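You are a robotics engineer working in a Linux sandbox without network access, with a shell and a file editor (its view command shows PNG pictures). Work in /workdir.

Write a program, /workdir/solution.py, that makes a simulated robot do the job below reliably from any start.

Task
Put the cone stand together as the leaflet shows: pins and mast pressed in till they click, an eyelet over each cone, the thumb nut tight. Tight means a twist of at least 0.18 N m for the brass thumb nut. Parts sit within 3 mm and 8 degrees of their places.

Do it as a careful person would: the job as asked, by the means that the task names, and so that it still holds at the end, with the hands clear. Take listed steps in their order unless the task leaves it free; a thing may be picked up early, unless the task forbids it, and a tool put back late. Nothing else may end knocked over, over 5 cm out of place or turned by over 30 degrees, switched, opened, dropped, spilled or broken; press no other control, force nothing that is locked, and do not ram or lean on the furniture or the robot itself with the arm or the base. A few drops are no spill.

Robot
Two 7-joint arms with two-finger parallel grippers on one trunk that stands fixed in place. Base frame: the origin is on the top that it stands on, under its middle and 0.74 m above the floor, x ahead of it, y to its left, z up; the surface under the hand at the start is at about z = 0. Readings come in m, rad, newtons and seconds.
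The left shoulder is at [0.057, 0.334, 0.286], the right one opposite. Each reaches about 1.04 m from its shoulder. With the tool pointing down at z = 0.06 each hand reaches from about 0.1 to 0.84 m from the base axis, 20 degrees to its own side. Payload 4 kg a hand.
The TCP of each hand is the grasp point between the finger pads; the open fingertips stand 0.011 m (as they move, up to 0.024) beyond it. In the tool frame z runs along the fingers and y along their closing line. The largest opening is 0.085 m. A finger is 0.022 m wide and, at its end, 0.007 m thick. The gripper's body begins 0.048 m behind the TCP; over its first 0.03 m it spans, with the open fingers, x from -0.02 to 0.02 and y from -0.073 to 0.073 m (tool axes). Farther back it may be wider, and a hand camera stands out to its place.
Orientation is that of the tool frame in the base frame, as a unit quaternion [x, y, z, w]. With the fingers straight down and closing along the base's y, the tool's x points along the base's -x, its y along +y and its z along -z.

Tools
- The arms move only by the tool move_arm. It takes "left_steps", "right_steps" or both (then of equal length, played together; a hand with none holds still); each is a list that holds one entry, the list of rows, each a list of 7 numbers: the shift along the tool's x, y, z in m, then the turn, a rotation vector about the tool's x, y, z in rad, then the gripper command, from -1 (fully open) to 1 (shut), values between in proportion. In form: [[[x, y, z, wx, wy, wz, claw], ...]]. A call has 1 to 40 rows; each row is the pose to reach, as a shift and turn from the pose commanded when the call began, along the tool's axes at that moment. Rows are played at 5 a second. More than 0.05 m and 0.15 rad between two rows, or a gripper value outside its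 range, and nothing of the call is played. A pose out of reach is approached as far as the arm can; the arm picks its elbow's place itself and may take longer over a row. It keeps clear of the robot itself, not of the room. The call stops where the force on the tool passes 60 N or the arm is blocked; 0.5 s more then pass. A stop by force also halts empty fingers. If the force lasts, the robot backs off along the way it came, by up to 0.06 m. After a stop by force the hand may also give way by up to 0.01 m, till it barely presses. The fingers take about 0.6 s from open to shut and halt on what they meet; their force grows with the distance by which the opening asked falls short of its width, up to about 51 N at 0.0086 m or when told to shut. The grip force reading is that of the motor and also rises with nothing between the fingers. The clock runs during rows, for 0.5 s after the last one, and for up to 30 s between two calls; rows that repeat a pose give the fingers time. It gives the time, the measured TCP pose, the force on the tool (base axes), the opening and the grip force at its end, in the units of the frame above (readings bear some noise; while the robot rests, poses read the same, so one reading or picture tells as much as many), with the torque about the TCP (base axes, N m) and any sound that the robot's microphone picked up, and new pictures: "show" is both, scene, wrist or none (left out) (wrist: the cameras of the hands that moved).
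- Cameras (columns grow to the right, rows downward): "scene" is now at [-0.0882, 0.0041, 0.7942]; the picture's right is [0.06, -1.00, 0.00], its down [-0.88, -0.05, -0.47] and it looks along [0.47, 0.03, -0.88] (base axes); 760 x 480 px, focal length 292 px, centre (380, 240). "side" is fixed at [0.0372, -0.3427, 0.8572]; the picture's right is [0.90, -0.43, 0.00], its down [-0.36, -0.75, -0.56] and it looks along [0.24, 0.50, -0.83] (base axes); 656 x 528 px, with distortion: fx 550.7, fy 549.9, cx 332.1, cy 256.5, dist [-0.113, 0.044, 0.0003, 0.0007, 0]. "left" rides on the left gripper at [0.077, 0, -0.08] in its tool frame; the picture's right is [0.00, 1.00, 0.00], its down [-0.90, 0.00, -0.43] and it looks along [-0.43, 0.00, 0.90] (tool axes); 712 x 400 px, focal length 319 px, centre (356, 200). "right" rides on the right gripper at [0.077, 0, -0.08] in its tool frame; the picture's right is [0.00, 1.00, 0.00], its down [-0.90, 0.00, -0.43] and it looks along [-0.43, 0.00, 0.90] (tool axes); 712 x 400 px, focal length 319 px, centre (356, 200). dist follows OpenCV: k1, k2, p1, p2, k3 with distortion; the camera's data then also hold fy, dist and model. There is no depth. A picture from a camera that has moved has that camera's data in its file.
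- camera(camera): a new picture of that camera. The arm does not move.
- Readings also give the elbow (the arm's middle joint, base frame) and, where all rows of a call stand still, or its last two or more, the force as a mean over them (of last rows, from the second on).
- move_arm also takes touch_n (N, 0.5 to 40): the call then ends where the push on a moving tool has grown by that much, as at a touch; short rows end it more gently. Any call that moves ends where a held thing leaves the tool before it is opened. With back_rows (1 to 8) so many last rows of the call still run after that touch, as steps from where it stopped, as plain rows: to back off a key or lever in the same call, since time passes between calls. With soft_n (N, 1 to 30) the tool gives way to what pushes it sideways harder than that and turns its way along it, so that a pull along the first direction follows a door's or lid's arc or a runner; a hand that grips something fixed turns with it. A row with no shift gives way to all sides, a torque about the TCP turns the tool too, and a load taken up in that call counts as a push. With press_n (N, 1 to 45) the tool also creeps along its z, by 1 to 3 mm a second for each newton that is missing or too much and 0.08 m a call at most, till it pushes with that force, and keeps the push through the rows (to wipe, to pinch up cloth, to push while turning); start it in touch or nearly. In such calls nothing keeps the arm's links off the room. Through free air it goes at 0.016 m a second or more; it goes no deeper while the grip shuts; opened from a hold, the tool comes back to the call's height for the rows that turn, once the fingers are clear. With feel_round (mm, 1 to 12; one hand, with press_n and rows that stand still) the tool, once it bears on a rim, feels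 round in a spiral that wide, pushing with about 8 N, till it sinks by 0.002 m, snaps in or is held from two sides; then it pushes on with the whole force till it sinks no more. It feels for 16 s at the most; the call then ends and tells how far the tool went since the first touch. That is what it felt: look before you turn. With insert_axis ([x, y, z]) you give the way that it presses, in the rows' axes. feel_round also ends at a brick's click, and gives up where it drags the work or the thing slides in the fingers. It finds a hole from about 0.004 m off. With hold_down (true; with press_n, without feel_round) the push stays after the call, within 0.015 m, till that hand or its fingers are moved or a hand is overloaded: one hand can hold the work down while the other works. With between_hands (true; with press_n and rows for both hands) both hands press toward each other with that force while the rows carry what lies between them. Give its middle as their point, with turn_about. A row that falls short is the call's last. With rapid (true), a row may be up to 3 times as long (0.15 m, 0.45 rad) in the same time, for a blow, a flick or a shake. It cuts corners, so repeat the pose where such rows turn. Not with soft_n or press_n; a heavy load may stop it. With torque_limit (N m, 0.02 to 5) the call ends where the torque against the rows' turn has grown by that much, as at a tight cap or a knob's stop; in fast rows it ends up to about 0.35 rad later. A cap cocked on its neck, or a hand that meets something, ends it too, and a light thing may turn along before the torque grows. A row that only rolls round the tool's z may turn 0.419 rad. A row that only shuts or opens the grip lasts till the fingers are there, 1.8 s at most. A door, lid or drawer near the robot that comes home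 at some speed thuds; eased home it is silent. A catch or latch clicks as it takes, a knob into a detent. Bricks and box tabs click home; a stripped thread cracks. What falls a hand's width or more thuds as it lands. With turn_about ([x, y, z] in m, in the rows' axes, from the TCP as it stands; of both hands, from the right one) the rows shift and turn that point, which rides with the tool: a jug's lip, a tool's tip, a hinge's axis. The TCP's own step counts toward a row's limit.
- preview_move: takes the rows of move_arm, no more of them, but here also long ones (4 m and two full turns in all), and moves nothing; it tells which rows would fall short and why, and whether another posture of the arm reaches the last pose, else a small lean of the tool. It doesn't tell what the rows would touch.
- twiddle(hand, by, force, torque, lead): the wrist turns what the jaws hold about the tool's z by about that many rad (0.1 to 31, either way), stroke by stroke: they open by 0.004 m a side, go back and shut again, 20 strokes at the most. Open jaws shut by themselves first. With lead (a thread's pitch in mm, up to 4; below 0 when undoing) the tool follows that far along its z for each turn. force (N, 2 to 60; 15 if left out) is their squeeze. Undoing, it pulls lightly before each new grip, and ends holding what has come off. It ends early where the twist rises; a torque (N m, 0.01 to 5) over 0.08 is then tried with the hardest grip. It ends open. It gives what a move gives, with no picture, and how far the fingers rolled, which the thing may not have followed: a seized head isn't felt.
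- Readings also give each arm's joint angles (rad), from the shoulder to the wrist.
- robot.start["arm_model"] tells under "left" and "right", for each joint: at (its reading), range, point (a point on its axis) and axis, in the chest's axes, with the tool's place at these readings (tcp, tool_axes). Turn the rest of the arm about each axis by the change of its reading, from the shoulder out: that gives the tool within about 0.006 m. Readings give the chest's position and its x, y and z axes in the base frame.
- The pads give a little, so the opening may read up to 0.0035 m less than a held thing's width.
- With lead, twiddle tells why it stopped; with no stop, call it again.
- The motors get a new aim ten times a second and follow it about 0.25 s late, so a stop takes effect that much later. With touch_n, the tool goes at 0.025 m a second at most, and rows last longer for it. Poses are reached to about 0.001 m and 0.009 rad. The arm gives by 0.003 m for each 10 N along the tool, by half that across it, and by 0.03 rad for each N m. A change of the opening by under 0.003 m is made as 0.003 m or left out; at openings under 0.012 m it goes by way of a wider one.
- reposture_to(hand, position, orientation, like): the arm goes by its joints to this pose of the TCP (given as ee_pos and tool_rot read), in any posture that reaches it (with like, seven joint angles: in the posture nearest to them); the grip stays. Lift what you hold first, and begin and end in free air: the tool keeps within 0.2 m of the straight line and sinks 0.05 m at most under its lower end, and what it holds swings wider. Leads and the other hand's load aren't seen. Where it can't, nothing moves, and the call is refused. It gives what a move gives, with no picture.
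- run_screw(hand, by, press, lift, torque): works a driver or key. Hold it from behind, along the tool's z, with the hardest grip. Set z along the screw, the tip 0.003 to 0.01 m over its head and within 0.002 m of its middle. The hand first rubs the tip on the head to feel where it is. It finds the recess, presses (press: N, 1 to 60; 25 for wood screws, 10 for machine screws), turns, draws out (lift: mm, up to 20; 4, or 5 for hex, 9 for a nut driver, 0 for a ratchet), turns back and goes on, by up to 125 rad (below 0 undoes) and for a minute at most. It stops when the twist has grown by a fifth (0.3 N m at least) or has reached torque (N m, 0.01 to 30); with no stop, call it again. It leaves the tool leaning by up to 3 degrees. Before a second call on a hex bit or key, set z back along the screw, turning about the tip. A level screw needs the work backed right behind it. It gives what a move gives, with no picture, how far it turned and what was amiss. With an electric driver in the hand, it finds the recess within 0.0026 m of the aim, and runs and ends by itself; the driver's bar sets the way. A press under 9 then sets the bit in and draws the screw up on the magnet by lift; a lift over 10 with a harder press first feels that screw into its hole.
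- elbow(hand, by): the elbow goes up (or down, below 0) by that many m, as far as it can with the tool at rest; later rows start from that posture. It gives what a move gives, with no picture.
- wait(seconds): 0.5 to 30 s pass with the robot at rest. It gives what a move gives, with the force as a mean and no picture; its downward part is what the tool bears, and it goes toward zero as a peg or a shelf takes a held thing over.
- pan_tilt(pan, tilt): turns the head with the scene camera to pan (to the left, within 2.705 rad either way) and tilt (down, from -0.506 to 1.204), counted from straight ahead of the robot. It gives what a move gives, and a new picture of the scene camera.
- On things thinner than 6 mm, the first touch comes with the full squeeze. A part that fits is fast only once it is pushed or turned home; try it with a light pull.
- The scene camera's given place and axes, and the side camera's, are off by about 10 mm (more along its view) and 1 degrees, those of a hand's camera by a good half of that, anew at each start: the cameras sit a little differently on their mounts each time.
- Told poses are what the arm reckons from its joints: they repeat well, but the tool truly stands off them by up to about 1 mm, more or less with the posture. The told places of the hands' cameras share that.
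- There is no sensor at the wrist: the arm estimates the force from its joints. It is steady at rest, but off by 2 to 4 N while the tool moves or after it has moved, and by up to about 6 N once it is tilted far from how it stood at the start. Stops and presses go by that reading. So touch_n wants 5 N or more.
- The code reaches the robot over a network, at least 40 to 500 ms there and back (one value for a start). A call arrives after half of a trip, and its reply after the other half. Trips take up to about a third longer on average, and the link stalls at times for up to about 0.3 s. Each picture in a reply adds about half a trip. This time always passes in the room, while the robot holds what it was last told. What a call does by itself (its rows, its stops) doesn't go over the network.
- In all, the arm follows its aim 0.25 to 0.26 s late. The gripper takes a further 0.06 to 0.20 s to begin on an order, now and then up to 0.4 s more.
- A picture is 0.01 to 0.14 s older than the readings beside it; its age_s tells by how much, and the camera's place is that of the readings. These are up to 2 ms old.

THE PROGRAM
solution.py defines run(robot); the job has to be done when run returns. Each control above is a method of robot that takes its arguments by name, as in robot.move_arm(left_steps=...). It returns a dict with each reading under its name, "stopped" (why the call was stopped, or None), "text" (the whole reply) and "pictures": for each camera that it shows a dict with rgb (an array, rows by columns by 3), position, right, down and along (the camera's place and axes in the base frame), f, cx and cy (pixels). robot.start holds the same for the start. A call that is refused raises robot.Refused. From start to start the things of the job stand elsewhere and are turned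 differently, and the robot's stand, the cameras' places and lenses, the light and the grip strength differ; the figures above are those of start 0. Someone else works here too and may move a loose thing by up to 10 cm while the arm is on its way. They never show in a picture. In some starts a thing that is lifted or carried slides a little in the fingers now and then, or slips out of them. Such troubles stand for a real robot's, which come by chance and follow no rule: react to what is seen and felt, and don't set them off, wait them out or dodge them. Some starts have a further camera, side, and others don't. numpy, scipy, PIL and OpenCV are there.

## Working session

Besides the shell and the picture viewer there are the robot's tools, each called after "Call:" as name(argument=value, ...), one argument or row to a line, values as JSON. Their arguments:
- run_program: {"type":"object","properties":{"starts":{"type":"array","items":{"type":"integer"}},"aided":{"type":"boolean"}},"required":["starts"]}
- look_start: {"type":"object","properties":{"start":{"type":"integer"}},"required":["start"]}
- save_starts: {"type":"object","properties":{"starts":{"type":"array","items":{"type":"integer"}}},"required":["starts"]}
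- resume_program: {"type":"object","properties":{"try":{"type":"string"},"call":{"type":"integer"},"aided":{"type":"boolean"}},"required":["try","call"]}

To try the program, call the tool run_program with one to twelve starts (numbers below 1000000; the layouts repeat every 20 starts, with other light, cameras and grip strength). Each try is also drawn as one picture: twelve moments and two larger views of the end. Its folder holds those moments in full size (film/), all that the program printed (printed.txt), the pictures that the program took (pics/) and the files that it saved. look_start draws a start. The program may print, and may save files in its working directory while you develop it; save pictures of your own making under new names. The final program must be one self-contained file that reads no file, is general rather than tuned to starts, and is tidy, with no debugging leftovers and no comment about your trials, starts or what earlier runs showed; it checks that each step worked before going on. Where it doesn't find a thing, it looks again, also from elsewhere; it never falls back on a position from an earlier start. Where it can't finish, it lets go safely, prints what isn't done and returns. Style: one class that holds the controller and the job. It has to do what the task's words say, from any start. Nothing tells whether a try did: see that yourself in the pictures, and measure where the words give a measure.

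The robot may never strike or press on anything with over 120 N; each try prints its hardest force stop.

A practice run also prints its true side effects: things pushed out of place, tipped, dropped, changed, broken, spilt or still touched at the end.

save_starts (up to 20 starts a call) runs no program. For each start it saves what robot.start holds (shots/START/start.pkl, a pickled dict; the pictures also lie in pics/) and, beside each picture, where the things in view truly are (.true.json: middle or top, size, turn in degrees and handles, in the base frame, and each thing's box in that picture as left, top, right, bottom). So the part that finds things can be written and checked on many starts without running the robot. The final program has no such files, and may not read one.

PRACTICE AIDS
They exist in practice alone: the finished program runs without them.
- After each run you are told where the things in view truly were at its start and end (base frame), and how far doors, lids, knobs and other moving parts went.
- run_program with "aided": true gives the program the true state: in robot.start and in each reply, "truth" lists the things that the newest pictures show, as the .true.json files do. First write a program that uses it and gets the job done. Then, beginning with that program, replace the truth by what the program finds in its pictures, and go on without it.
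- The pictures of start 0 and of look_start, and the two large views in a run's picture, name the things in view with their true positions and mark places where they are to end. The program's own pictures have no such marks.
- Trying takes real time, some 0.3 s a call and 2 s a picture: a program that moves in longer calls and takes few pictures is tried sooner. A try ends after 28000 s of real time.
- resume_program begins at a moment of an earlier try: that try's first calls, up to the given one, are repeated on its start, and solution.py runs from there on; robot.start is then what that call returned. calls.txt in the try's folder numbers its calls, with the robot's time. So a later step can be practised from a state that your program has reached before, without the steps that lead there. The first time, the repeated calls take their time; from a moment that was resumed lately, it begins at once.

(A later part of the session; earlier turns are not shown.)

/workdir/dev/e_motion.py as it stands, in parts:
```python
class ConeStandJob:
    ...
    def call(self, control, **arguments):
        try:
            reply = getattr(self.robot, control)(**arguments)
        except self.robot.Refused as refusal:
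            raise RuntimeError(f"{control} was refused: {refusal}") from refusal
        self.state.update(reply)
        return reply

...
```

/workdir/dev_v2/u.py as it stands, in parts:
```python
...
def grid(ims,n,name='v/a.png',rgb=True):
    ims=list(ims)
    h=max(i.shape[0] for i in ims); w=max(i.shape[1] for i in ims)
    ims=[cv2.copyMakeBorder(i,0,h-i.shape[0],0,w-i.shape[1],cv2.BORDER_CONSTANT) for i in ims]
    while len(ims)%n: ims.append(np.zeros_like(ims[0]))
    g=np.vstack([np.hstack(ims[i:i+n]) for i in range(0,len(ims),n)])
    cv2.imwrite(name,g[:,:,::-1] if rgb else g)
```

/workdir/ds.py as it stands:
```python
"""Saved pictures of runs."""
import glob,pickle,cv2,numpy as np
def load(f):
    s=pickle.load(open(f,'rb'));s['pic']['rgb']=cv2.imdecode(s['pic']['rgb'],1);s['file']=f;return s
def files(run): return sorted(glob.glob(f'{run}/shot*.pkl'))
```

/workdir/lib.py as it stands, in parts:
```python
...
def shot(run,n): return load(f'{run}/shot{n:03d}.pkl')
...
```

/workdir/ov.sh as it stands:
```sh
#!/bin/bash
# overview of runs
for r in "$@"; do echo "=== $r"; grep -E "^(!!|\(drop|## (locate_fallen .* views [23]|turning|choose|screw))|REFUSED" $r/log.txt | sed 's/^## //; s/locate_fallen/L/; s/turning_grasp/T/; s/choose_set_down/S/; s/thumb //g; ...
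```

```bash
cd /workdir && ./ov.sh runs/016_start29 runs/016_start28 | awk '!s[$0]++' | head -110
```

```text
=== runs/016_start29
(drop first pin at [-0.029, -0.016, 0.132] from the base)
!! First pin: the first pin slipped out of the fingers.
L first pin score 0.73 at [244, 75, 17] lean 94/94 err [0.1, 0.1, -0.2]
T ('first pin',) right cost 16.6 tl 46 cam 0.7 slant 48 tcp [-21.0, 0.0, 45.0]
S ('right', 'first pin') right cost 5.0 tl 14 cam -0.2 rest 34
L first pin score 0.82 at [314, 148, 32] lean 34/34 err [-0.2, 0.5, 0.7]
(drop second pin at [0.029, 0.034, 0.098] from the base)
!! Second pin: the second pin slipped out of the fingers.
L second pin score 0.71 at [162, 5, 17] lean 94/94 err [-0.0, -0.1, 0.1]
T ('second pin',) right cost 22.3 tl 17 cam -0.3 slant 77 tcp [22.0, 0.0, 37.0]
S ('right', 'second pin') right cost 5.5 tl 42 cam 0.7 rest 34
S ('right', 'second pin') right cost 6.4 tl 50 cam 0.8 rest 34
S ('right', 'second pin') right cost 8.2 tl 53 cam 0.8 rest 34
L second pin score 0.87 at [314, 147, 32] lean 34/35 err [-0.4, -0.6, 0.7]
(drop red cone at [-0.042, -0.046, 0.156] from the base)
!! Red cone: the red cone slipped out of the fingers.
L red cone score 0.13 at [186, -46, 60] lean 178/25 err [5.9, -0.3, -48.9]
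L red cone score 0.13 at [191, -41, 64] lean 163/25 err [11.1, 4.9, -44.5]
L red cone score 0.11 at [181, -23, 73] lean 178/25 err [1.4, 23.4, -35.5]
L red cone score 0.14 at [194, -35, 54] lean 86/25 err [14.2, 11.4, -55.1]
L red cone score 0.15 at [188, -57, 33] lean 180/22 err [6.9, -12.4, -77.0]
L red cone score 0.11 at [165, -42, 74] lean 173/97 err [-2.7, 67.1, 57.2]
L red cone score 0.69 at [169, -108, 17] lean 97/97 err [-0.3, 0.7, 0.5]
T ('red cone',) left cost 21.8 tl 34 cam 0.6 slant 63 tcp [-12.0, 0.0, 40.0]
T ('red cone',) left cost 18.4 tl 34 cam 0.6 slant 63 tcp [-12.0, 0.0, 40.0]
T ('red cone',) left cost 18.8 tl 34 cam 0.6 slant 63 tcp [-12.0, 0.0, 40.0]
S ('left', 'red cone') left cost 2.7 tl 48 cam -0.7 rest 15
!! Red cone: the left hand has no free way.
S ('left', 'red cone') left cost 2.9 tl 48 cam -0.7 rest 15
S ('left', 'red cone') left cost 4.6 tl 47 cam -0.7 rest 15
L red cone score 0.85 at [238, 443, 33] lean 0/0 err [-0.3, -0.1, 0.0]
(drop gold cone at [0.059, 0.025, 0.172] from the base)
!! Gold cone: the gold cone slipped out of the fingers.
L gold cone score 0.78 at [384, 10, 17] lean 97/97 err [-0.3, -0.5, 0.5]
T ('gold cone',) left cost 15.3 tl 34 cam 0.6 slant 63 tcp [-12.0, 0.0, 40.0]
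S ('left', 'gold cone') left cost 2.7 tl 48 cam -0.7 rest 15
L gold cone score 0.83 at [297, 399, 33] lean 0/0 err [-0.3, 0.4, 0.0]
(drop mast at [0.194, 0.213, 0.157] from the base)
!! Mast: the mast slipped out of the fingers.
L mast score 0.55 at [418, 218, 101] lean 0/0 err [0.3, 0.1, 0.5]
(drop guide bar at [-0.147, -0.136, 0.059] from the base)
!! Guide bar: the guide bar slipped out of the fingers.
L guide bar score 0.91 at [80, -129, 5] lean 0/0 err [-0.8, -0.5, -0.5]
(drop nut at [0.027, -0.07, 0.221] from the base)
!! Thumb nut: the nut slipped out of the fingers.
L nut score 0.85 at [284, -88, 9] lean 180/180 err [-0.2, -0.0, -0.2]
T ('nut',) left cost 33.8 tl 34 cam -0.6 slant 146 tcp [6.0, 0.0, -12.0]
S ('left', 'nut') left cost 5.2 tl 41 cam 0.7 rest 105
L nut score 0.94 at [314, 376, 9] lean 0/0 err [-0.3, -0.4, -0.2]
screw_down twist 0.28
!! The cone stand is put together.
=== runs/016_start28
(drop first pin at [-0.051, 0.06, 0.131] from the base)
L first pin score 0.85 at [241, 280, 32] lean 34/34 err [0.1, 0.2, 0.7]
(drop second pin at [-0.023, 0.167, 0.111] from the base)
L second pin score 0.79 at [270, 357, 57] lean 0/0 err [0.0, 0.1, -0.1]
(drop red cone at [-0.044, 0.015, 0.156] from the base)
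L red cone score 0.73 at [244, 271, 17] lean 97/97 err [0.1, 0.2, 0.5]
T ('red cone',) none
!! Red cone: neither hand can take the red cone.
L red cone score 0.80 at [244, 271, 17] lean 97/97 err [-0.1, 0.1, 0.5]
L red cone score 0.79 at [244, 271, 17] lean 97/97 err [-0.1, 0.1, 0.5]
L red cone score 0.79 at [244, 271, 17] lean 97/97 err [-0.1, 0.3, 0.5]
L red cone score 0.80 at [244, 271, 17] lean 97/97 err [-0.2, 0.3, 0.5]
L red cone score 0.79 at [244, 271, 17] lean 97/97 err [0.1, 0.4, 0.5]
L red cone score 0.80 at [244, 271, 17] lean 97/97 err [-0.2, 0.2, 0.5]
L red cone score 0.79 at [244, 271, 17] lean 97/97 err [-0.1, 0.2, 0.5]
L red cone score 0.80 at [244, 271, 17] lean 97/97 err [0.0, 0.2, 0.5]
L red cone score 0.78 at [244, 271, 17] lean 97/97 err [-0.0, 0.2, 0.5]
L red cone score 0.79 at [244, 271, 17] lean 97/97 err [-0.2, 0.3, 0.5]
L red cone score 0.80 at [244, 271, 17] lean 97/97 err [-0.2, 0.1, 0.5]
L red cone score 0.79 at [244, 271, 17] lean 97/97 err [-0.0, 0.1, 0.5]
!! Giving up: the red cone couldn't be fitted.
!! Not fitted: red cone, gold cone, mast, guide bar, nut.
```

```bash
cd /workdir && cat > lastlook.py <<'EOF'
"""the pictures of the first inspection after a given call.  usage: lastlook.py 016_start28:139 ..."""
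exec(open('lib.py').read())
import re
ims=[]
for a in sys.argv[1:]:
    run,c=a.split(':');run='runs/'+run;ns=[]
    for l in open(run+'/log.txt'):
        m=re.match(r'(\d+) cpu .* shot (\d+) .*inspect',l)
        if m and int(m[1])>int(c): ns.append(int(m[2]))
    for n in ns[1:3]:
        im=shot(run,n)['pic']['rgb'].copy();cv2.putText(im,f'{run[5:]} {n}',(5,20),0,.6,(255,255,0),2);ims.append(cv2.resize(im,None,fx=.65,fy=.65,interpolation=cv2.INTER_AREA))
grid(ims,4)
EOF
python3 lastlook.py 016_start28:139 016_start30:482 016_start32:473 016_start34:489 016_start34:380 016_start35:960
```

```text
(no output)
```

View /workdir/v/a.png

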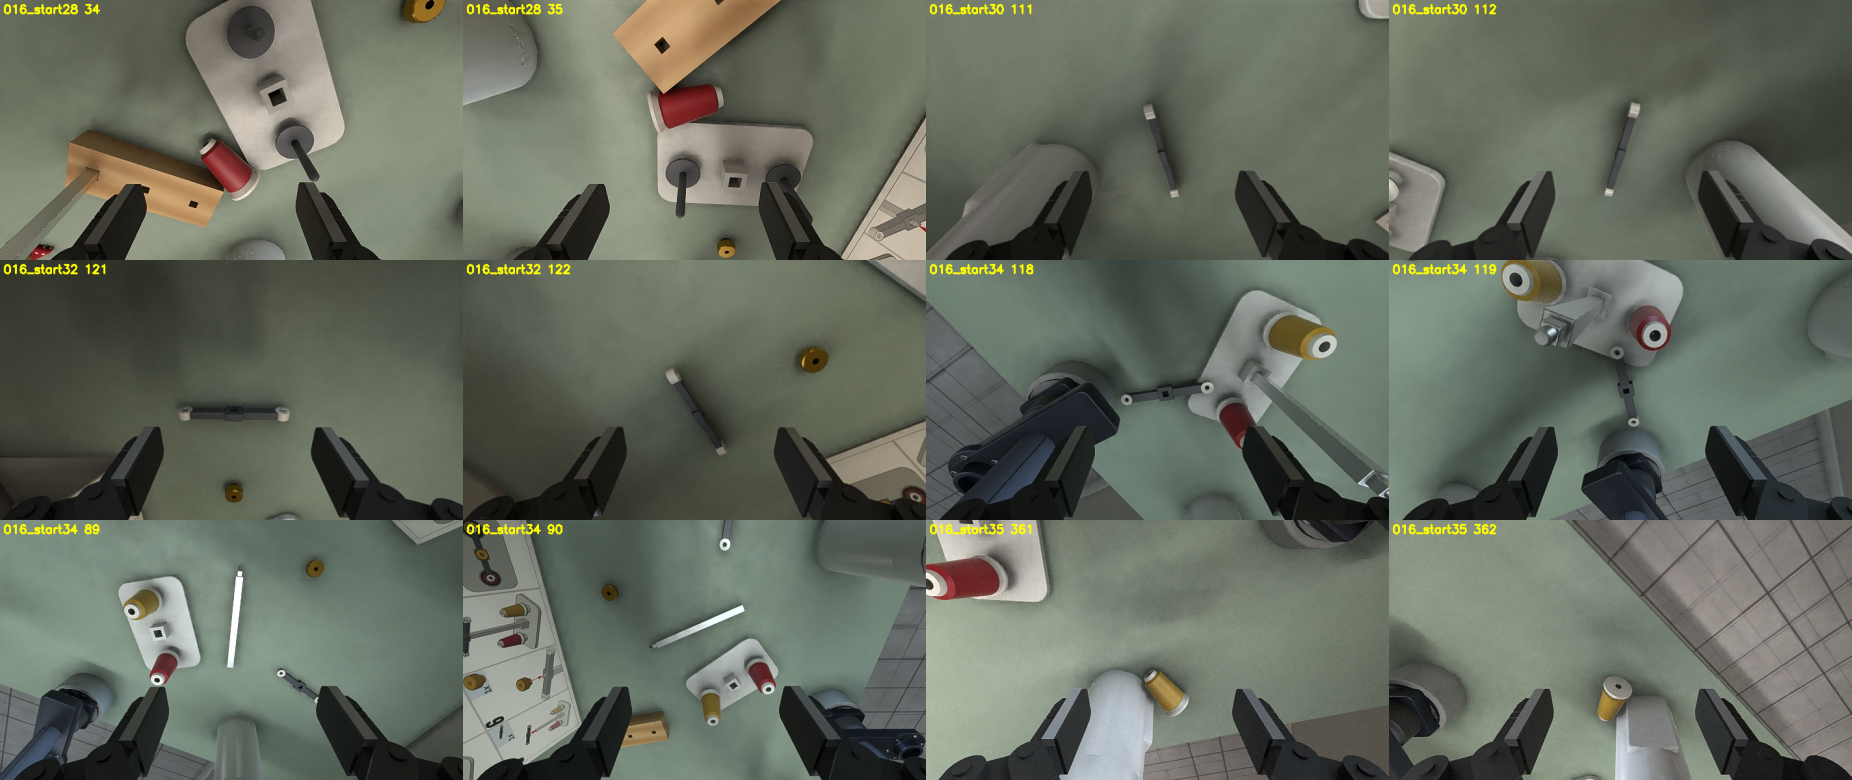

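```bash
cd /workdir && ls && wc -l dev/* && cat mk.sh ed.py ov.sh
```

```text
__pycache__
a1.py
a2.py
a3.py
a4.py
b1.py
b2.py
b3.py
b4.py
b5.py
b6.py
c1.py
c2.py
c3.py
dev
dev_v1
dev_v2
ds.py
ed.py
ef.py
ev.py
fake.py
lastlook.py
lay.py
lg.sh
lib.py
lst.py
m1.py
m2.py
m3.py
m4.py
mk.sh
n1.py
ov.sh
pics
runs
shots
solution.py
start0
t1.py
t10.py
t11.py
t12.py
t13.py
t14.py
t2.py
t3.py
t4.py
t5.py
t6.py
t7.py
t8.py
t9.py
t_arm.py
truth.py
v
   194 dev/a_geom.py
   113 dev/b_edge.py
   106 dev/b_parts.py
   175 dev/c_arm.py
   255 dev/d_sight.py
   271 dev/e_motion.py
   136 dev/f_look.py
   179 dev/f_see.py
   372 dev/g_job.py
    71 dev/meas.py
    60 dev/stub.py
   104 dev/tail_dev.py
    43 dev/tail_drop.py
    13 dev/u.py
    48 dev/x0.py
   113 dev/x_assembly.py
    62 dev/x_drop.py
  2315 total
#!/bin/bash
# usage: mk.sh dev | drop 'python list of parts' | final
cd /workdir/dev
body="a_geom.py b_parts.py c_arm.py d_sight.py e_motion.py f_see.py f_look.py g_job.py"
case $1 in
dev) cat $body tail_dev.py > ../solution.py;;
drop) cat $body tail_dev.py > ../solution.py; sed "s/DROP_LIST/${2:-STEPS}/" tail_drop.py >> ../solution.py;;
final) cat head.py $body tail.py > ../solution.py;;
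esac
python3 -m py_compile ../solution.py && wc -l ../solution.py
def sub(path, old, new):
    path='/workdir/dev/'+path;s=open(path).read(); assert s.count(old)==1,(path,old,s.count(old)); open(path,'w').write(s.replace(old,new))
#!/bin/bash
# overview of runs
for r in "$@"; do echo "=== $r"; grep -E "^(!!|\(drop|## (locate_fallen .* views [23]|turning|choose|screw))|REFUSED" $r/log.txt | sed 's/^## //; s/locate_fallen/L/; s/turning_grasp/T/; s/choose_set_down/S/; s/thumb //g; s/ tool lean/ tl/; s/views 3 //' | cut -c1-130; done
```

```bash
cd /workdir && cat dev/a_geom.py dev/b_parts.py dev/c_arm.py
```

```text
from contextlib import suppress
from itertools import chain, product
from types import SimpleNamespace as Rec

import cv2
import numpy as np
from scipy.optimize import least_squares
from scipy.spatial.transform import Rotation

MM = 0.001
UP = np.array([0.0, 0.0, 1.0])


def changed(record, **fields):
    return Rec(**{**vars(record), **fields})


def cheapest(plans):
    return min(plans, key=lambda plan: plan.cost, default=Rec(cost=np.inf))


# ---------------------------------------------------------------- poses (4 x 4 matrices)

def frame(place=(0, 0, 0), turn=(0, 0, 0)):
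    """Pose from a position and a rotation vector."""
    pose = np.eye(4)
    pose[:3, :3] = cv2.Rodrigues(np.array(turn, float))[0]
    pose[:3, 3] = place
    return pose


def upright(place, yaw=0.0):
    return frame(place, (0, 0, yaw))


def inverse(pose):
    out = np.eye(4)
    out[:3, :3] = pose[:3, :3].T
    out[:3, 3] = -pose[:3, 3] @ pose[:3, :3]
    return out


def carry(pose, points):
    return np.asarray(points) @ pose[:3, :3].T + pose[:3, 3]


def shifted(pose, by):
    """The pose moved along the base's axes."""
    out = pose.copy()
    out[:3, 3] += by
    return out


def turn_of(matrix):
    return Rotation.from_matrix(matrix[:3, :3]).as_rotvec()


def heading(pose):
    return np.arctan2(pose[1, 0] - pose[0, 1], pose[0, 0] + pose[1, 1])


def lean(pose):
    return np.arccos(np.clip(pose[2, 2], -1, 1))


def levelled(pose):
    """The pose turned about its z till its y is level."""
    return pose @ upright((0, 0, 0), np.arctan2(-pose[2, 1], -pose[2, 0]))


def distance(first, second, level=False):
    """How far apart two poses are; a turn counts as at a lever of 0.08 m."""
    change = (second[:3, 3] - first[:3, 3])[:2 if level else 3]
    return np.hypot(norm(change), 0.08 * norm(turn_of(inverse(first) @ second)))


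def wrap(angle, period=2 * np.pi):
    return (angle + period / 2) % period - period / 2


def unit(vector):
    return vector / np.maximum(np.linalg.norm(vector, axis=-1, keepdims=True), 1e-12)


def norm(vector):
    return np.linalg.norm(vector, axis=-1)


# ---------------------------------------------------------------- shapes (drawn in mm)

def ring(radius, x=0.0, sides=32):
    angle = np.arange(sides) * 2 * np.pi / sides
    return np.c_[x + radius * np.cos(angle), radius * np.sin(angle)]


def oblong(length, width, x=0.0, y=0.0, corner=0.0):
    signs = np.array([(1, 1), (-1, 1), (-1, -1), (1, -1)])
    points = signs * [length / 2 - corner, width / 2 - corner] + [x, y]
    if not corner:
        return points
    angle = (np.arange(4)[:, None] + np.linspace(0, 1, 7)) * np.pi / 2
    return (points[:, None] + corner * np.stack([np.cos(angle), np.sin(angle)], -1)).reshape(-1, 2)


def piece(foot, z0, z1, top=None, trust=(0, 0, 0), step=2.5):
    """A convex solid between two outlines. trust weighs its lower, side and upper edges.

    An edge sample is: point, direction, the normals of its two faces, weight, is a crease.
    """
    low = np.c_[foot, np.full(len(foot), z0)] * MM
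    high = np.c_[foot if top is None else top, np.full(len(foot), z1)] * MM
    walls = unit(np.cross(np.roll(low, -1, 0) - low, high - low))
    normals = np.vstack([walls, UP, -UP])
    planes = np.c_[normals, (normals * np.vstack([low, high[0], low[0]])).sum(1)]
    samples = []
    for i, wall in enumerate(walls):
        j = (i + 1) % len(walls)
        for a, b, other, weight, crease in ((low[i], low[j], -UP, trust[0], True),
                                            (low[i], high[i], walls[i - 1], trust[1], len(walls) == 4),
                                            (high[i], high[j], UP, trust[2], True)):
            count = max(1, round(norm(b - a) / (step * MM))) if weight else 0
            for t in (np.arange(count) + 0.5) / max(count, 1):
                samples.append(np.r_[a + t * (b - a), unit(b - a), wall, other, weight, crease])
    return Rec(planes=planes, corners=np.vstack([low, high]), edges=np.reshape(samples, (-1, 14)))


def mouth(outline, z):
    """The rim of a hole, which opens downward if it is at the foot: edges without a solid."""
    edges = piece(outline, z - 1, z, trust=(0, 0, 1), step=1.5).edges
    edges[:, 6:9] = edges[:, 9:12] = UP if z else -UP
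    return Rec(planes=None, corners=None, edges=edges)


def border(length, width, x=0.0):
    """Points round an oblong, more of them on its longer sides."""
    corners = oblong(length, width, x)
    return np.vstack([np.linspace(a, b, max(1, round(16 * norm(b - a) / (2 * length + 2 * width))), endpoint=False)
                      for a, b in zip(corners, np.roll(corners, -1, 0))])


def mark(colour, outline, *heights, shown=True):
    """Points at which a picture shows that colour or, round about a thing, does not."""
    return Rec(colour=colour, shown=shown, points=np.vstack([np.c_[outline, np.full(len(outline), z)] for z in heights]) * MM)


def abreast(*offsets):
    return np.array([(0, side * offset) for offset in offsets for side in ((1, -1) if offset else (1,))])


def shape(*pieces, marks=(), lying=()):
    """A body. Its marks hold while it stands; `lying` are those for when it lies with its y level."""
    solids = [p for p in pieces if p.planes is not None]
    corners = np.vstack([p.corners for p in solids])
    middle = (corners.min(0) + corners.max(0)) / 2
    edges = np.vstack([p.edges for p in pieces])
    return Rec(edges=edges, main_edges=edges, solids=solids, corners=corners,
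               middle=middle, radius=norm(corners - middle).max(), marks=list(marks), lying=list(lying))


def moved(body, pose):
    turn, edges = pose[:3, :3].T, body.edges
    edges = np.c_[carry(pose, edges[:, :3]), (edges[:, 3:12].reshape(-1, 3) @ turn).reshape(-1, 9), edges[:, 12:]]
    solids = [Rec(planes=np.c_[solid.planes[:, :3] @ turn, solid.planes[:, 3] + solid.planes[:, :3] @ turn @ pose[:3, 3]],
                  corners=carry(pose, solid.corners), edges=edges[:0]) for solid in body.solids]
    return shape(Rec(planes=None, edges=edges), *solids,
                 marks=[Rec(colour=m.colour, shown=m.shown, points=carry(pose, m.points)) for m in body.marks])


def joined(carrier, riders):
    """One body of a carrier and the bodies that ride on it; its main edges stay the carrier's."""
    bodies = [carrier, *riders]
    return changed(carrier, edges=np.vstack([body.edges for body in bodies]),
                   solids=[solid for body in bodies for solid in body.solids])


def resting(body, degrees):
    """The body's pose on the table, tipped so far about its y, with its middle over the origin."""
    pose = frame(turn=(0, np.radians(degrees), 0))
    return shifted(pose, -np.r_[carry(pose, body.middle)[:2], carry(pose, body.corners)[:, 2].min()])


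def hidden(points, eye, body, margin=-0.3 * MM):
    """Which points the body hides from the eye; all in the body's frame."""
    out = np.zeros(len(points), bool)
    for solid in body.solids:
        normals, offsets = solid.planes[:, :3], solid.planes[:, 3] + margin
        gap = offsets - normals @ eye
        slope = (points - eye) @ normals.T
        slope[np.abs(slope) < 1e-12] = 1e-12
        cross = gap / slope
        enter = np.where(slope < 0, cross, 0).max(1)
        leave = np.where(slope > 0, cross, 1).min(1)
        out |= enter < leave
    return out


# ---------------------------------------------------------------- the parts, each with its foot at z = 0

def cone(colour):
    return shape(piece(ring(21.1), 0, 0.4, trust=(0, 0, 1)), piece(ring(20.5), 0.4, 9.6, ring(18)),
                 piece(ring(18.9), 9.6, 57.8, ring(14.55), trust=(1, 1, 0.5)), piece(ring(14.55), 57.8, 61, ring(10.8)),
                 piece(ring(10.8), 61, 66, ring(9.6), trust=(1, 0, 1)), mouth(ring(4.55), 66), mouth(ring(4.55), 0),
                 marks=[mark(colour, ring(12.5, sides=8), 18, 36), mark("pale", ring(7, sides=6), 65),
                        mark(colour, ring(36, sides=12), 0, shown=False)],
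                 lying=[mark(colour, abreast(0, 11), 22, 31, 40, 49), mark("pale", abreast(0, 15), 1),
                        mark(colour, abreast(28), 10, 30, 50, 70, shown=False)])


BASE = shape(piece(oblong(170, 110, corner=20), 0, 10, trust=(0.3, 0, 1), step=4),
             piece(oblong(24, 24), 10, 35, trust=(0.2, 0.2, 0.5)), mouth(oblong(12.4, 12.4), 35),
             *[piece(ring(11, x), 10, 22, trust=(0.2, 0.2, 0.2)) for x in (-55, 55)],
             *[mouth(ring(4.1, x, 20), 22) for x in (-55, 55)],
             marks=[mark("white", border(146, 92), 8), mark("white", border(192, 132), 5, shown=False)])
BLOCK = shape(piece(oblong(160, 60), 0, 32, trust=(0.5, 0.5, 1), step=3),
              marks=[mark("wood", border(148, 48), 6, 29), mark("wood", border(204, 104), 16, shown=False)])
PIN = shape(piece(ring(4, sides=16), 0, 11, trust=(1, 1, 0), step=1.5), piece(ring(19, sides=48), 11, 14, trust=(1, 0, 0.5)),
            piece(ring(3.95, sides=16), 14, 68, trust=(0, 1, 0)),
            piece(ring(3.95, sides=16), 68, 71, ring(1.7, sides=16), trust=(0, 0.5, 0.5)),
            marks=[mark("dark", ring(13, sides=8), 12), mark("dark", ring(0, sides=1), 25, 38, 51, 64),
                   mark("dark", ring(26, sides=12), 12, shown=False)],
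            lying=[mark("dark", abreast(0), 4, 13, 22, 31, 40, 49, 58, 66), mark("dark", abreast(9, 15), 12.5),
                   mark("dark", abreast(12), 30, 42, 54, 66, shown=False)])
MAST = shape(piece(oblong(11.9, 11.9), 0, 170.6, trust=(4, 0.4, 4)),
             piece(oblong(7.2, 7.2), 170.6, 178.8, trust=(0, 1, 2), step=1.5),
             piece(ring(3.1, sides=16), 178.8, 185.2, trust=(0, 1, 0), step=1.5),
             piece(ring(3.1, sides=16), 185.2, 186.2, ring(2, sides=16), trust=(0, 0, 1)),
             marks=[mark("steel", ring(3, sides=4), 130, 150, 171, 179, 186), mark("steel", ring(22, sides=12), 180, shown=False)],
             lying=[mark("steel", abreast(0), *range(5, 170, 16)), mark("steel", abreast(16), *range(5, 170, 32), shown=False),
                    mark("steel", abreast(0, 16), -10, 194, shown=False)])
BAR = shape(piece(oblong(102, 12), 1, 7.8, trust=(0.5, 0, 1)), piece(oblong(19.8, 19.8), 0, 9, trust=(0.5, 0.5, 1)),
            mouth(oblong(8.4, 8.4), 9), *[piece(ring(8.1, x), 0, 9, trust=(0.2, 0.2, 1)) for x in (-55, 55)],
            *[mouth(ring(2.8, x, 16), 8.3) for x in (-55, 55)],
            marks=[mark("dark", border(80, 3), 5), mark("pale", np.vstack([ring(5, x, 4) for x in (-55, 55)]), 8),
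                   mark("dark", border(140, 34), 4, shown=False)])
NUT = shape(piece(ring(7.4), 0, 4, trust=(1, 0.5, 0)), piece(ring(7.4), 4, 7.2, ring(12.5)),
            piece(ring(12.5), 7.2, 16, trust=(0.3, 0.5, 0)), piece(ring(12.5), 16, 17.5, ring(11.65), trust=(0, 0, 1)),
            *[mouth(ring(3.2, sides=16), z) for z in (0, 17.5)],
            marks=[mark("brass", ring(8, sides=8), 14), mark("brass", ring(20, sides=12), 10, shown=False)],
            lying=[mark("brass", abreast(0, 4), 3, 9, 14), mark("brass", abreast(9), 12),
                   mark("brass", abreast(20), 0, 12, 24, shown=False)])
LEAFLET = shape(piece(oblong(420, 193), 0, 265, oblong(420, 1, y=56.5), trust=(0.5, 1, 1), step=10),
                marks=[mark("paper", np.linspace((-195, -88), (195, -88), 10), 14),
                       mark("paper", [(-198, 0), (198, 0), (-198, -20), (198, -20)], 130),
                       mark("table", np.linspace((-200, -112), (200, -112), 10), 0),
                       mark("table", [(x, y) for x in (-232, 232) for y in (-90, -60)], 0)])
# In the leaflet's frame: the wall behind it, the leaflet with some room round it, and where other leaflets stand.
WALL = shape(piece(oblong(4000, 200, y=185), 0, 1500),
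             *[piece(oblong(length, 200, x), 0, 272, oblong(length, 50, x, 75)) for length, x in ((430, 0), (800, -880))])
SIDE_WALL = shape(piece(oblong(400, 4000, x=200), 0, 1500))
HEAD_POST = shape(piece(ring(46, sides=12), 0, 90), piece(oblong(190, 52, x=-37), 88, 125),
                  piece(oblong(34, 28, x=-3), 125, 600, oblong(34, 28, x=-113)),
                  piece(oblong(34, 28, x=-113), 600, 760, oblong(34, 28, x=-150)), piece(oblong(140, 180, x=-120), 740, 880))


def loose(body, sides, tips, entry, inside, seat, most_tilt, holds, leans, set_downs, along=0, clicks=False):
    """A part to fit, in mm and degrees.

    sides: how many turns about its axis look alike. tips: the fingertips' height on it in the grip for
    fitting, which may be tilted by most_tilt. entry, inside, seat: the height of its foot where it meets
    its counterpart, where it stays by itself and where it ends. holds: where else it can be pinched
    (x, z, width), the best first.
    leans: how it may be tipped after a fall. set_downs: how it may be tipped when it is put on the
    table, the best first. along: its place on the base's long axis.
    """
    width = holds[0][2]
    return Rec(body=body, sides=sides, tips=tips * MM, width=width * MM, opening=(1.3 * width + 18) * MM,
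               entry=entry * MM, inside=inside * MM, top=body.corners[:, 2].max(),
               seat=upright((along * MM, 0, seat * MM)), most_tilt=np.radians(most_tilt),
               holds=np.array(holds) * MM, leans=leans, set_downs=set_downs, clicks=clicks)


def pin_step(along):
    return loose(PIN, ROUND, tips=16, entry=23, inside=19.5, seat=12, most_tilt=32, holds=[(0, 36, 8), (0, 48, 8), (0, 60, 8)],
                 leans=(0, 34, 90, 105.5, 120), set_downs=(34, 105.5), along=along, clicks=True)


def cone_step(colour, along):
    return loose(cone(colour), ROUND, tips=20, entry=83, inside=29, seat=26, most_tilt=32, holds=[(0, 34, 34), (0, 46, 32), (0, 23, 36)],
                 leans=(0, 85, 97, 110, 180), set_downs=(0, 15, 97), along=along)


ROUND = 24
STEPS = {
    "first pin": pin_step(-55),
    "second pin": pin_step(55),
    "red cone": cone_step("red", -55),
    "gold cone": cone_step("gold", 55),
    "mast": loose(MAST, 4, tips=126, entry=35, inside=31.5, seat=11, most_tilt=6, holds=[(0, 135, 12), (0, 105, 12), (0, 75, 12), (0, 45, 12)],
                  leans=(0, 70, 82, 90, 98, 110), set_downs=(0, 90), clicks=True),
    "guide bar": loose(BAR, 2, tips=1.5, entry=197, inside=184, seat=181.5, most_tilt=32,
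                       holds=[(0, 5, 20), (30, 5, 12), (-30, 5, 12), (55, 5, 16), (-55, 5, 16)], leans=(0,), set_downs=(0,)),
    "thumb nut": loose(NUT, ROUND, tips=6, entry=197, inside=198, seat=190.5, most_tilt=4, holds=[(0, 12, 25), (0, 9.5, 25)],
                       leans=(0, 54, 90, 180), set_downs=(0, 15, 54, 90, 105, 180)),
}
PARTS = {"base": Rec(body=BASE, sides=2), "block": Rec(body=BLOCK, sides=1), "leaflet": Rec(body=LEAFLET, sides=1), **STEPS}
IN_BLOCK = {"first pin": upright((-55 * MM, 0, 21 * MM)), "second pin": upright((0, 0, 21 * MM)),
            "mast": upright((55 * MM, 0, 8 * MM))}
SOUGHT = ("base", "leaflet", "block", "red cone", "gold cone", "guide bar", "thumb nut")
# The heights in mm at which a fallen part may come to rest on a carrier, or in its holes.
FLOORS = {"base": (10, 22, 35), "block": (32, 21, 8)}


# ---------------------------------------------------------------- the arms and the room that they take

HANDS = ("left", "right")
FULL_OPENING, FINGER_ROOM = 0.085, 0.007
UPPER_ARM, FOREARM, WRIST = 0.421, 0.314, 0.309
TOOL_DOWN = np.diag([-1.0, 1.0, -1.0, 1.0])
YAWS = np.arange(12) * np.pi / 6
SWIVELS = np.array([0, 0.4, -0.4, 0.8, -0.8, 1.2, -1.2])
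LINK_BALLS, INNER_BALLS = 21, 10
# Spots on the pads that may bear on a part (x, back from the tips), the surest first.
PAD_SPOTS = np.array([(0, 10), (0, 7), (4, 6), (-4, 6), (0, 3.5), (4, 3), (-4, 3), (7.5, 3), (-7.5, 3)]) * MM
# Where an idle hand may wait, from its shoulder. The right one has the room's corner beside it.
RESTING_PLACES = {"left": [(x, y) for x in (0.02, 0.12, 0.22, 0.3) for y in (0.02, 0.14, 0.25)],
                  "right": [(x, y) for x in (0.15, 0.22, 0.3) for y in (-0.12, -0.04, 0.04, 0.12)]}


def other_hand(hand):
    return HANDS[hand == "left"]


def clicked(reply):
    heard = [line for line in reply["text"].splitlines() if line.startswith("heard")]
    return any(sound in line for line in heard for sound in ("snap", "click"))


def make_arm(start, hand):
    model, chest, tool = start["arm_model"][hand], np.eye(4), np.eye(4)
    chest[:3, :3], chest[:3, 3] = np.transpose(start["chest axes"]), start["chest position"]
    tool[:3, :3] = Rotation.from_matrix(np.transpose(model["tool_axes"])).as_matrix()
    tool[:3, 3] = model["tcp"]
    return Rec(at=np.array(model["at"]), limits=np.array(model["range"]), tool=chest @ tool,
               points=carry(chest, [*model["point"], model["tcp"]]),
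               axes=unit(np.array(model["axis"]) @ chest[:3, :3].T))


def unfold(arm, joints):
    """For postures (n, 7): the joints' points and axes, and the tool's poses."""
    turn = np.tile(np.eye(3), (len(joints), 1, 1))
    points, axes = [np.tile(arm.points[0], (len(joints), 1))], []
    for i, axis in enumerate(arm.axes):
        axes.append(turn @ axis)
        turn = turn @ Rotation.from_rotvec(axis * (joints[:, i:i + 1] - arm.at[i])).as_matrix()
        points.append(points[-1] + turn @ (arm.points[i + 1] - arm.points[i]))
    tools = np.tile(np.eye(4), (len(joints), 1, 1))
    tools[:, :3, :3], tools[:, :3, 3] = turn @ arm.tool[:3, :3], points[-1]
    return np.stack(points[:7], 1), np.stack(axes, 1), tools


def plain_postures(arm, goals):
    """Rough postures for these tool poses, with the elbow straight above the arm's line."""
    wrist = goals[:, :3, 3] - WRIST * goals[:, :3, 2] - arm.points[1]
    joints = np.zeros((len(goals), 7))
    joints[:, 0] = arm.axes[0, 2] * np.arctan2(wrist[:, 1], wrist[:, 0])
    joints[:, 3] = bend = np.arccos(np.clip(
        (norm(wrist) ** 2 - UPPER_ARM ** 2 - FOREARM ** 2) / (2 * UPPER_ARM * FOREARM), -0.9, 0.98))
    joints[:, 1] = (np.arctan2(norm(wrist[:, :2]), wrist[:, 2])
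                    - np.arctan2(FOREARM * np.sin(bend), UPPER_ARM + FOREARM * np.cos(bend)))
    _, axes, tools = unfold(arm, joints)
    pitching = np.cross(axes[:, 5], tools[:, :3, 2])
    ahead, down, aside = [(goals[:, :3, 2] * axis).sum(1) for axis in (tools[:, :3, 2], pitching, np.cross(axes[:, 4], pitching))]
    way = np.where(np.abs(np.arctan2(aside, down)) < 2.0, 1, -1)
    joints[:, 4], joints[:, 5] = np.arctan2(way * aside, way * down), np.arctan2(way * np.hypot(down, aside), ahead)
    _, axes, tools = unfold(arm, joints)
    now, wanted = tools[:, :3, 0], goals[:, :3, 0]
    joints[:, 6] = np.arctan2((np.cross(now, wanted) * axes[:, 6]).sum(1), (now * wanted).sum(1))
    return joints


def solve(arm, goals, swivel, guess=None):
    """Postures for these tool poses with the third joint at `swivel`, and which of them can be had."""
    joints = plain_postures(arm, goals) if guess is None else np.tile(guess, (len(goals), 1))
    free = [0, 1, 3, 4, 5, 6]
    for _ in range(16):
        joints[:, 2] += np.clip(swivel - joints[:, 2], -0.15, 0.15)
        points, axes, tools = unfold(arm, joints)
        turn = Rotation.from_matrix(goals[:, :3, :3] @ tools[:, :3, :3].swapaxes(1, 2)).as_rotvec()
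        error = np.c_[goals[:, :3, 3] - tools[:, :3, 3], 0.2 * turn]
        slope = np.concatenate([np.cross(axes, tools[:, None, :3, 3] - points), 0.2 * axes], 2)[:, free]
        step = np.linalg.solve(slope @ slope.swapaxes(1, 2) + 1e-4 * np.eye(6), slope @ error[..., None])
        joints[:, free] += np.clip(step[..., 0], -0.4, 0.4)
    joints = wrap(joints)
    spare = np.array([0.05, 0.05, 0.05, 0.025, 0.05, 0.05, 0.15]) if guess is None else 0
    within = (joints > arm.limits[:, 0] + spare) & (joints < arm.limits[:, 1] - spare)
    return joints, within.all(1) & (norm(error) < MM)


def tip_depth(opening):
    """How far the fingertips stand beyond the TCP."""
    return np.sqrt(0.0571 ** 2 - (opening / 2 - 0.005) ** 2) - 0.0323


def balls(low, high, radius):
    """Spheres (x, y, z, radius) that fill a box given in mm."""
    axes = [np.linspace(a + radius, b - radius, 1 + int(np.ceil((b - a - 2 * radius) / (1.3 * radius) - 0.01)))
            for a, b in zip(low, high)]
    return np.stack(np.meshgrid(*axes, [radius]), -1).reshape(-1, 4) * MM


def hand_balls(opening):
    half, tip = opening / MM / 2, tip_depth(opening) / MM
    finger = np.vstack([[(x * MM, (half + y) * MM, tip * MM, 0) for x in (-11, 11) for y in (0, 7)],
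                        balls((-12, half, tip - 16), (12, half + 8, tip), 4), balls((-12, half, tip - 40), (12, half + 13, tip - 10), 6.5),
                        balls((-19, half, tip - 66), (19, half + 35, tip - 34), 16)])
    return np.vstack([finger, finger * [1, -1, 1, 1],
                      balls((-20, -66 - half / 5, -105), (20, 66 + half / 5, -48), 20),
                      balls((-40, -40, -180), (40, 40, -70), 40),
                      balls((35, -48, -152), (80, 48, -114), 19),
                      balls((38, -20, -113), (109, 20, -73), 20),
                      balls((-57, -16, -116), (-37, 16, -74), 10)])


def carried_balls(tools, spheres):
    """Spheres that ride on the tool, at each of its poses: (n, m, 4)."""
    places = spheres[:, :3] @ tools[:, :3, :3].swapaxes(1, 2) + tools[:, None, :3, 3]
    return np.concatenate([places, np.tile(spheres[:, 3:], (len(tools), 1, 1))], 2)


def arm_balls(arm, joints, riders):
    """Spheres round the links, from the foot out, and those that ride on the tool: (n, m, 4)."""
    points, _, tools = unfold(arm, joints)
    line = [points[:, 0] * [1, 1, 0.2], points[:, 1], points[:, 3], points[:, 5], points[:, 6]]
    links = np.stack([a + t * (b - a) for a, b, count in zip(line, line[1:], (4, 8, 6, 3))
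                      for t in np.arange(count) / count], 1)
    radii = np.r_[[0.052] * 4, [0.062] * 2, [0.052] * 5, [0.062] * 3, [0.05] * 6, 0.046]
    return np.concatenate([np.concatenate([links, np.tile(radii[:, None], (len(joints), 1, 1))], 2), carried_balls(tools, riders)], 1)


def low_points(places):
    """Each of these places on the table as a set of one sphere, just over it and without size."""
    return np.c_[places + 8 * MM * UP, np.zeros(len(places))][:, None]


def gap_to_table(spheres):
    """The least gap under each set of spheres (n, m, 4); the bulky ones keep some more."""
    return (spheres[..., 2] - spheres[..., 3] - 6 * MM * (spheres[..., 3] > 8 * MM)).min(1)


def gap_to_body(spheres, body, pose, enough=0.08):
    """The least gap between each set of spheres (n, m, 4) and a body."""
    local, radii = carry(inverse(pose), spheres[..., :3]), spheres[..., 3]
    gap = np.full(radii.shape, enough)
    near = norm(local - body.middle) - body.radius - radii < enough
    for solid in body.solids:
        outside = (local[near] @ solid.planes[:, :3].T - solid.planes[:, 3]).max(1, initial=-np.inf)
        gap[near] = np.minimum(gap[near], outside - radii[near])
    return gap.min(1)


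def gap_between(first, second):
    """The least gap between sets of spheres (n, m, 4) and (n or 1, k, 4)."""
    first, second = np.float32(first), np.float32(second)
    a, b = first[..., :3], second[..., :3]
    squares = (a * a).sum(2)[:, :, None] + (b * b).sum(2)[:, None] - 2 * a @ b.swapaxes(1, 2)
    return (np.sqrt(np.maximum(squares, 0)) - first[:, :, None, 3] - second[:, None, :, 3]).min((1, 2))


def fitting_grip(part, tilt):
    """The tool's pose in the frame of a part that it is to fit, tilted about its closing line."""
    return pinch((0, part.tips + 11 * MM * abs(np.sin(tilt)), part.width), tilt, (0, 0))


def pinch(hold, tilt, spot):
    """The tool's pose in a part's frame, with that spot of the pads (x, back from the tips) on a hold."""
    return frame((hold[0], 0, hold[1]), (0, tilt, 0)) @ TOOL_DOWN @ frame((-spot[0], 0, spot[1] - tip_depth(hold[2])))


def slant(load):
    """How far a part with this pose in the tool's frame is tilted against the fingers."""
    return np.pi - lean(load)


def turns_of(pose, sides):
    return [pose @ upright((0, 0, 0), 2 * np.pi * i / sides) for i in range(sides)]
```

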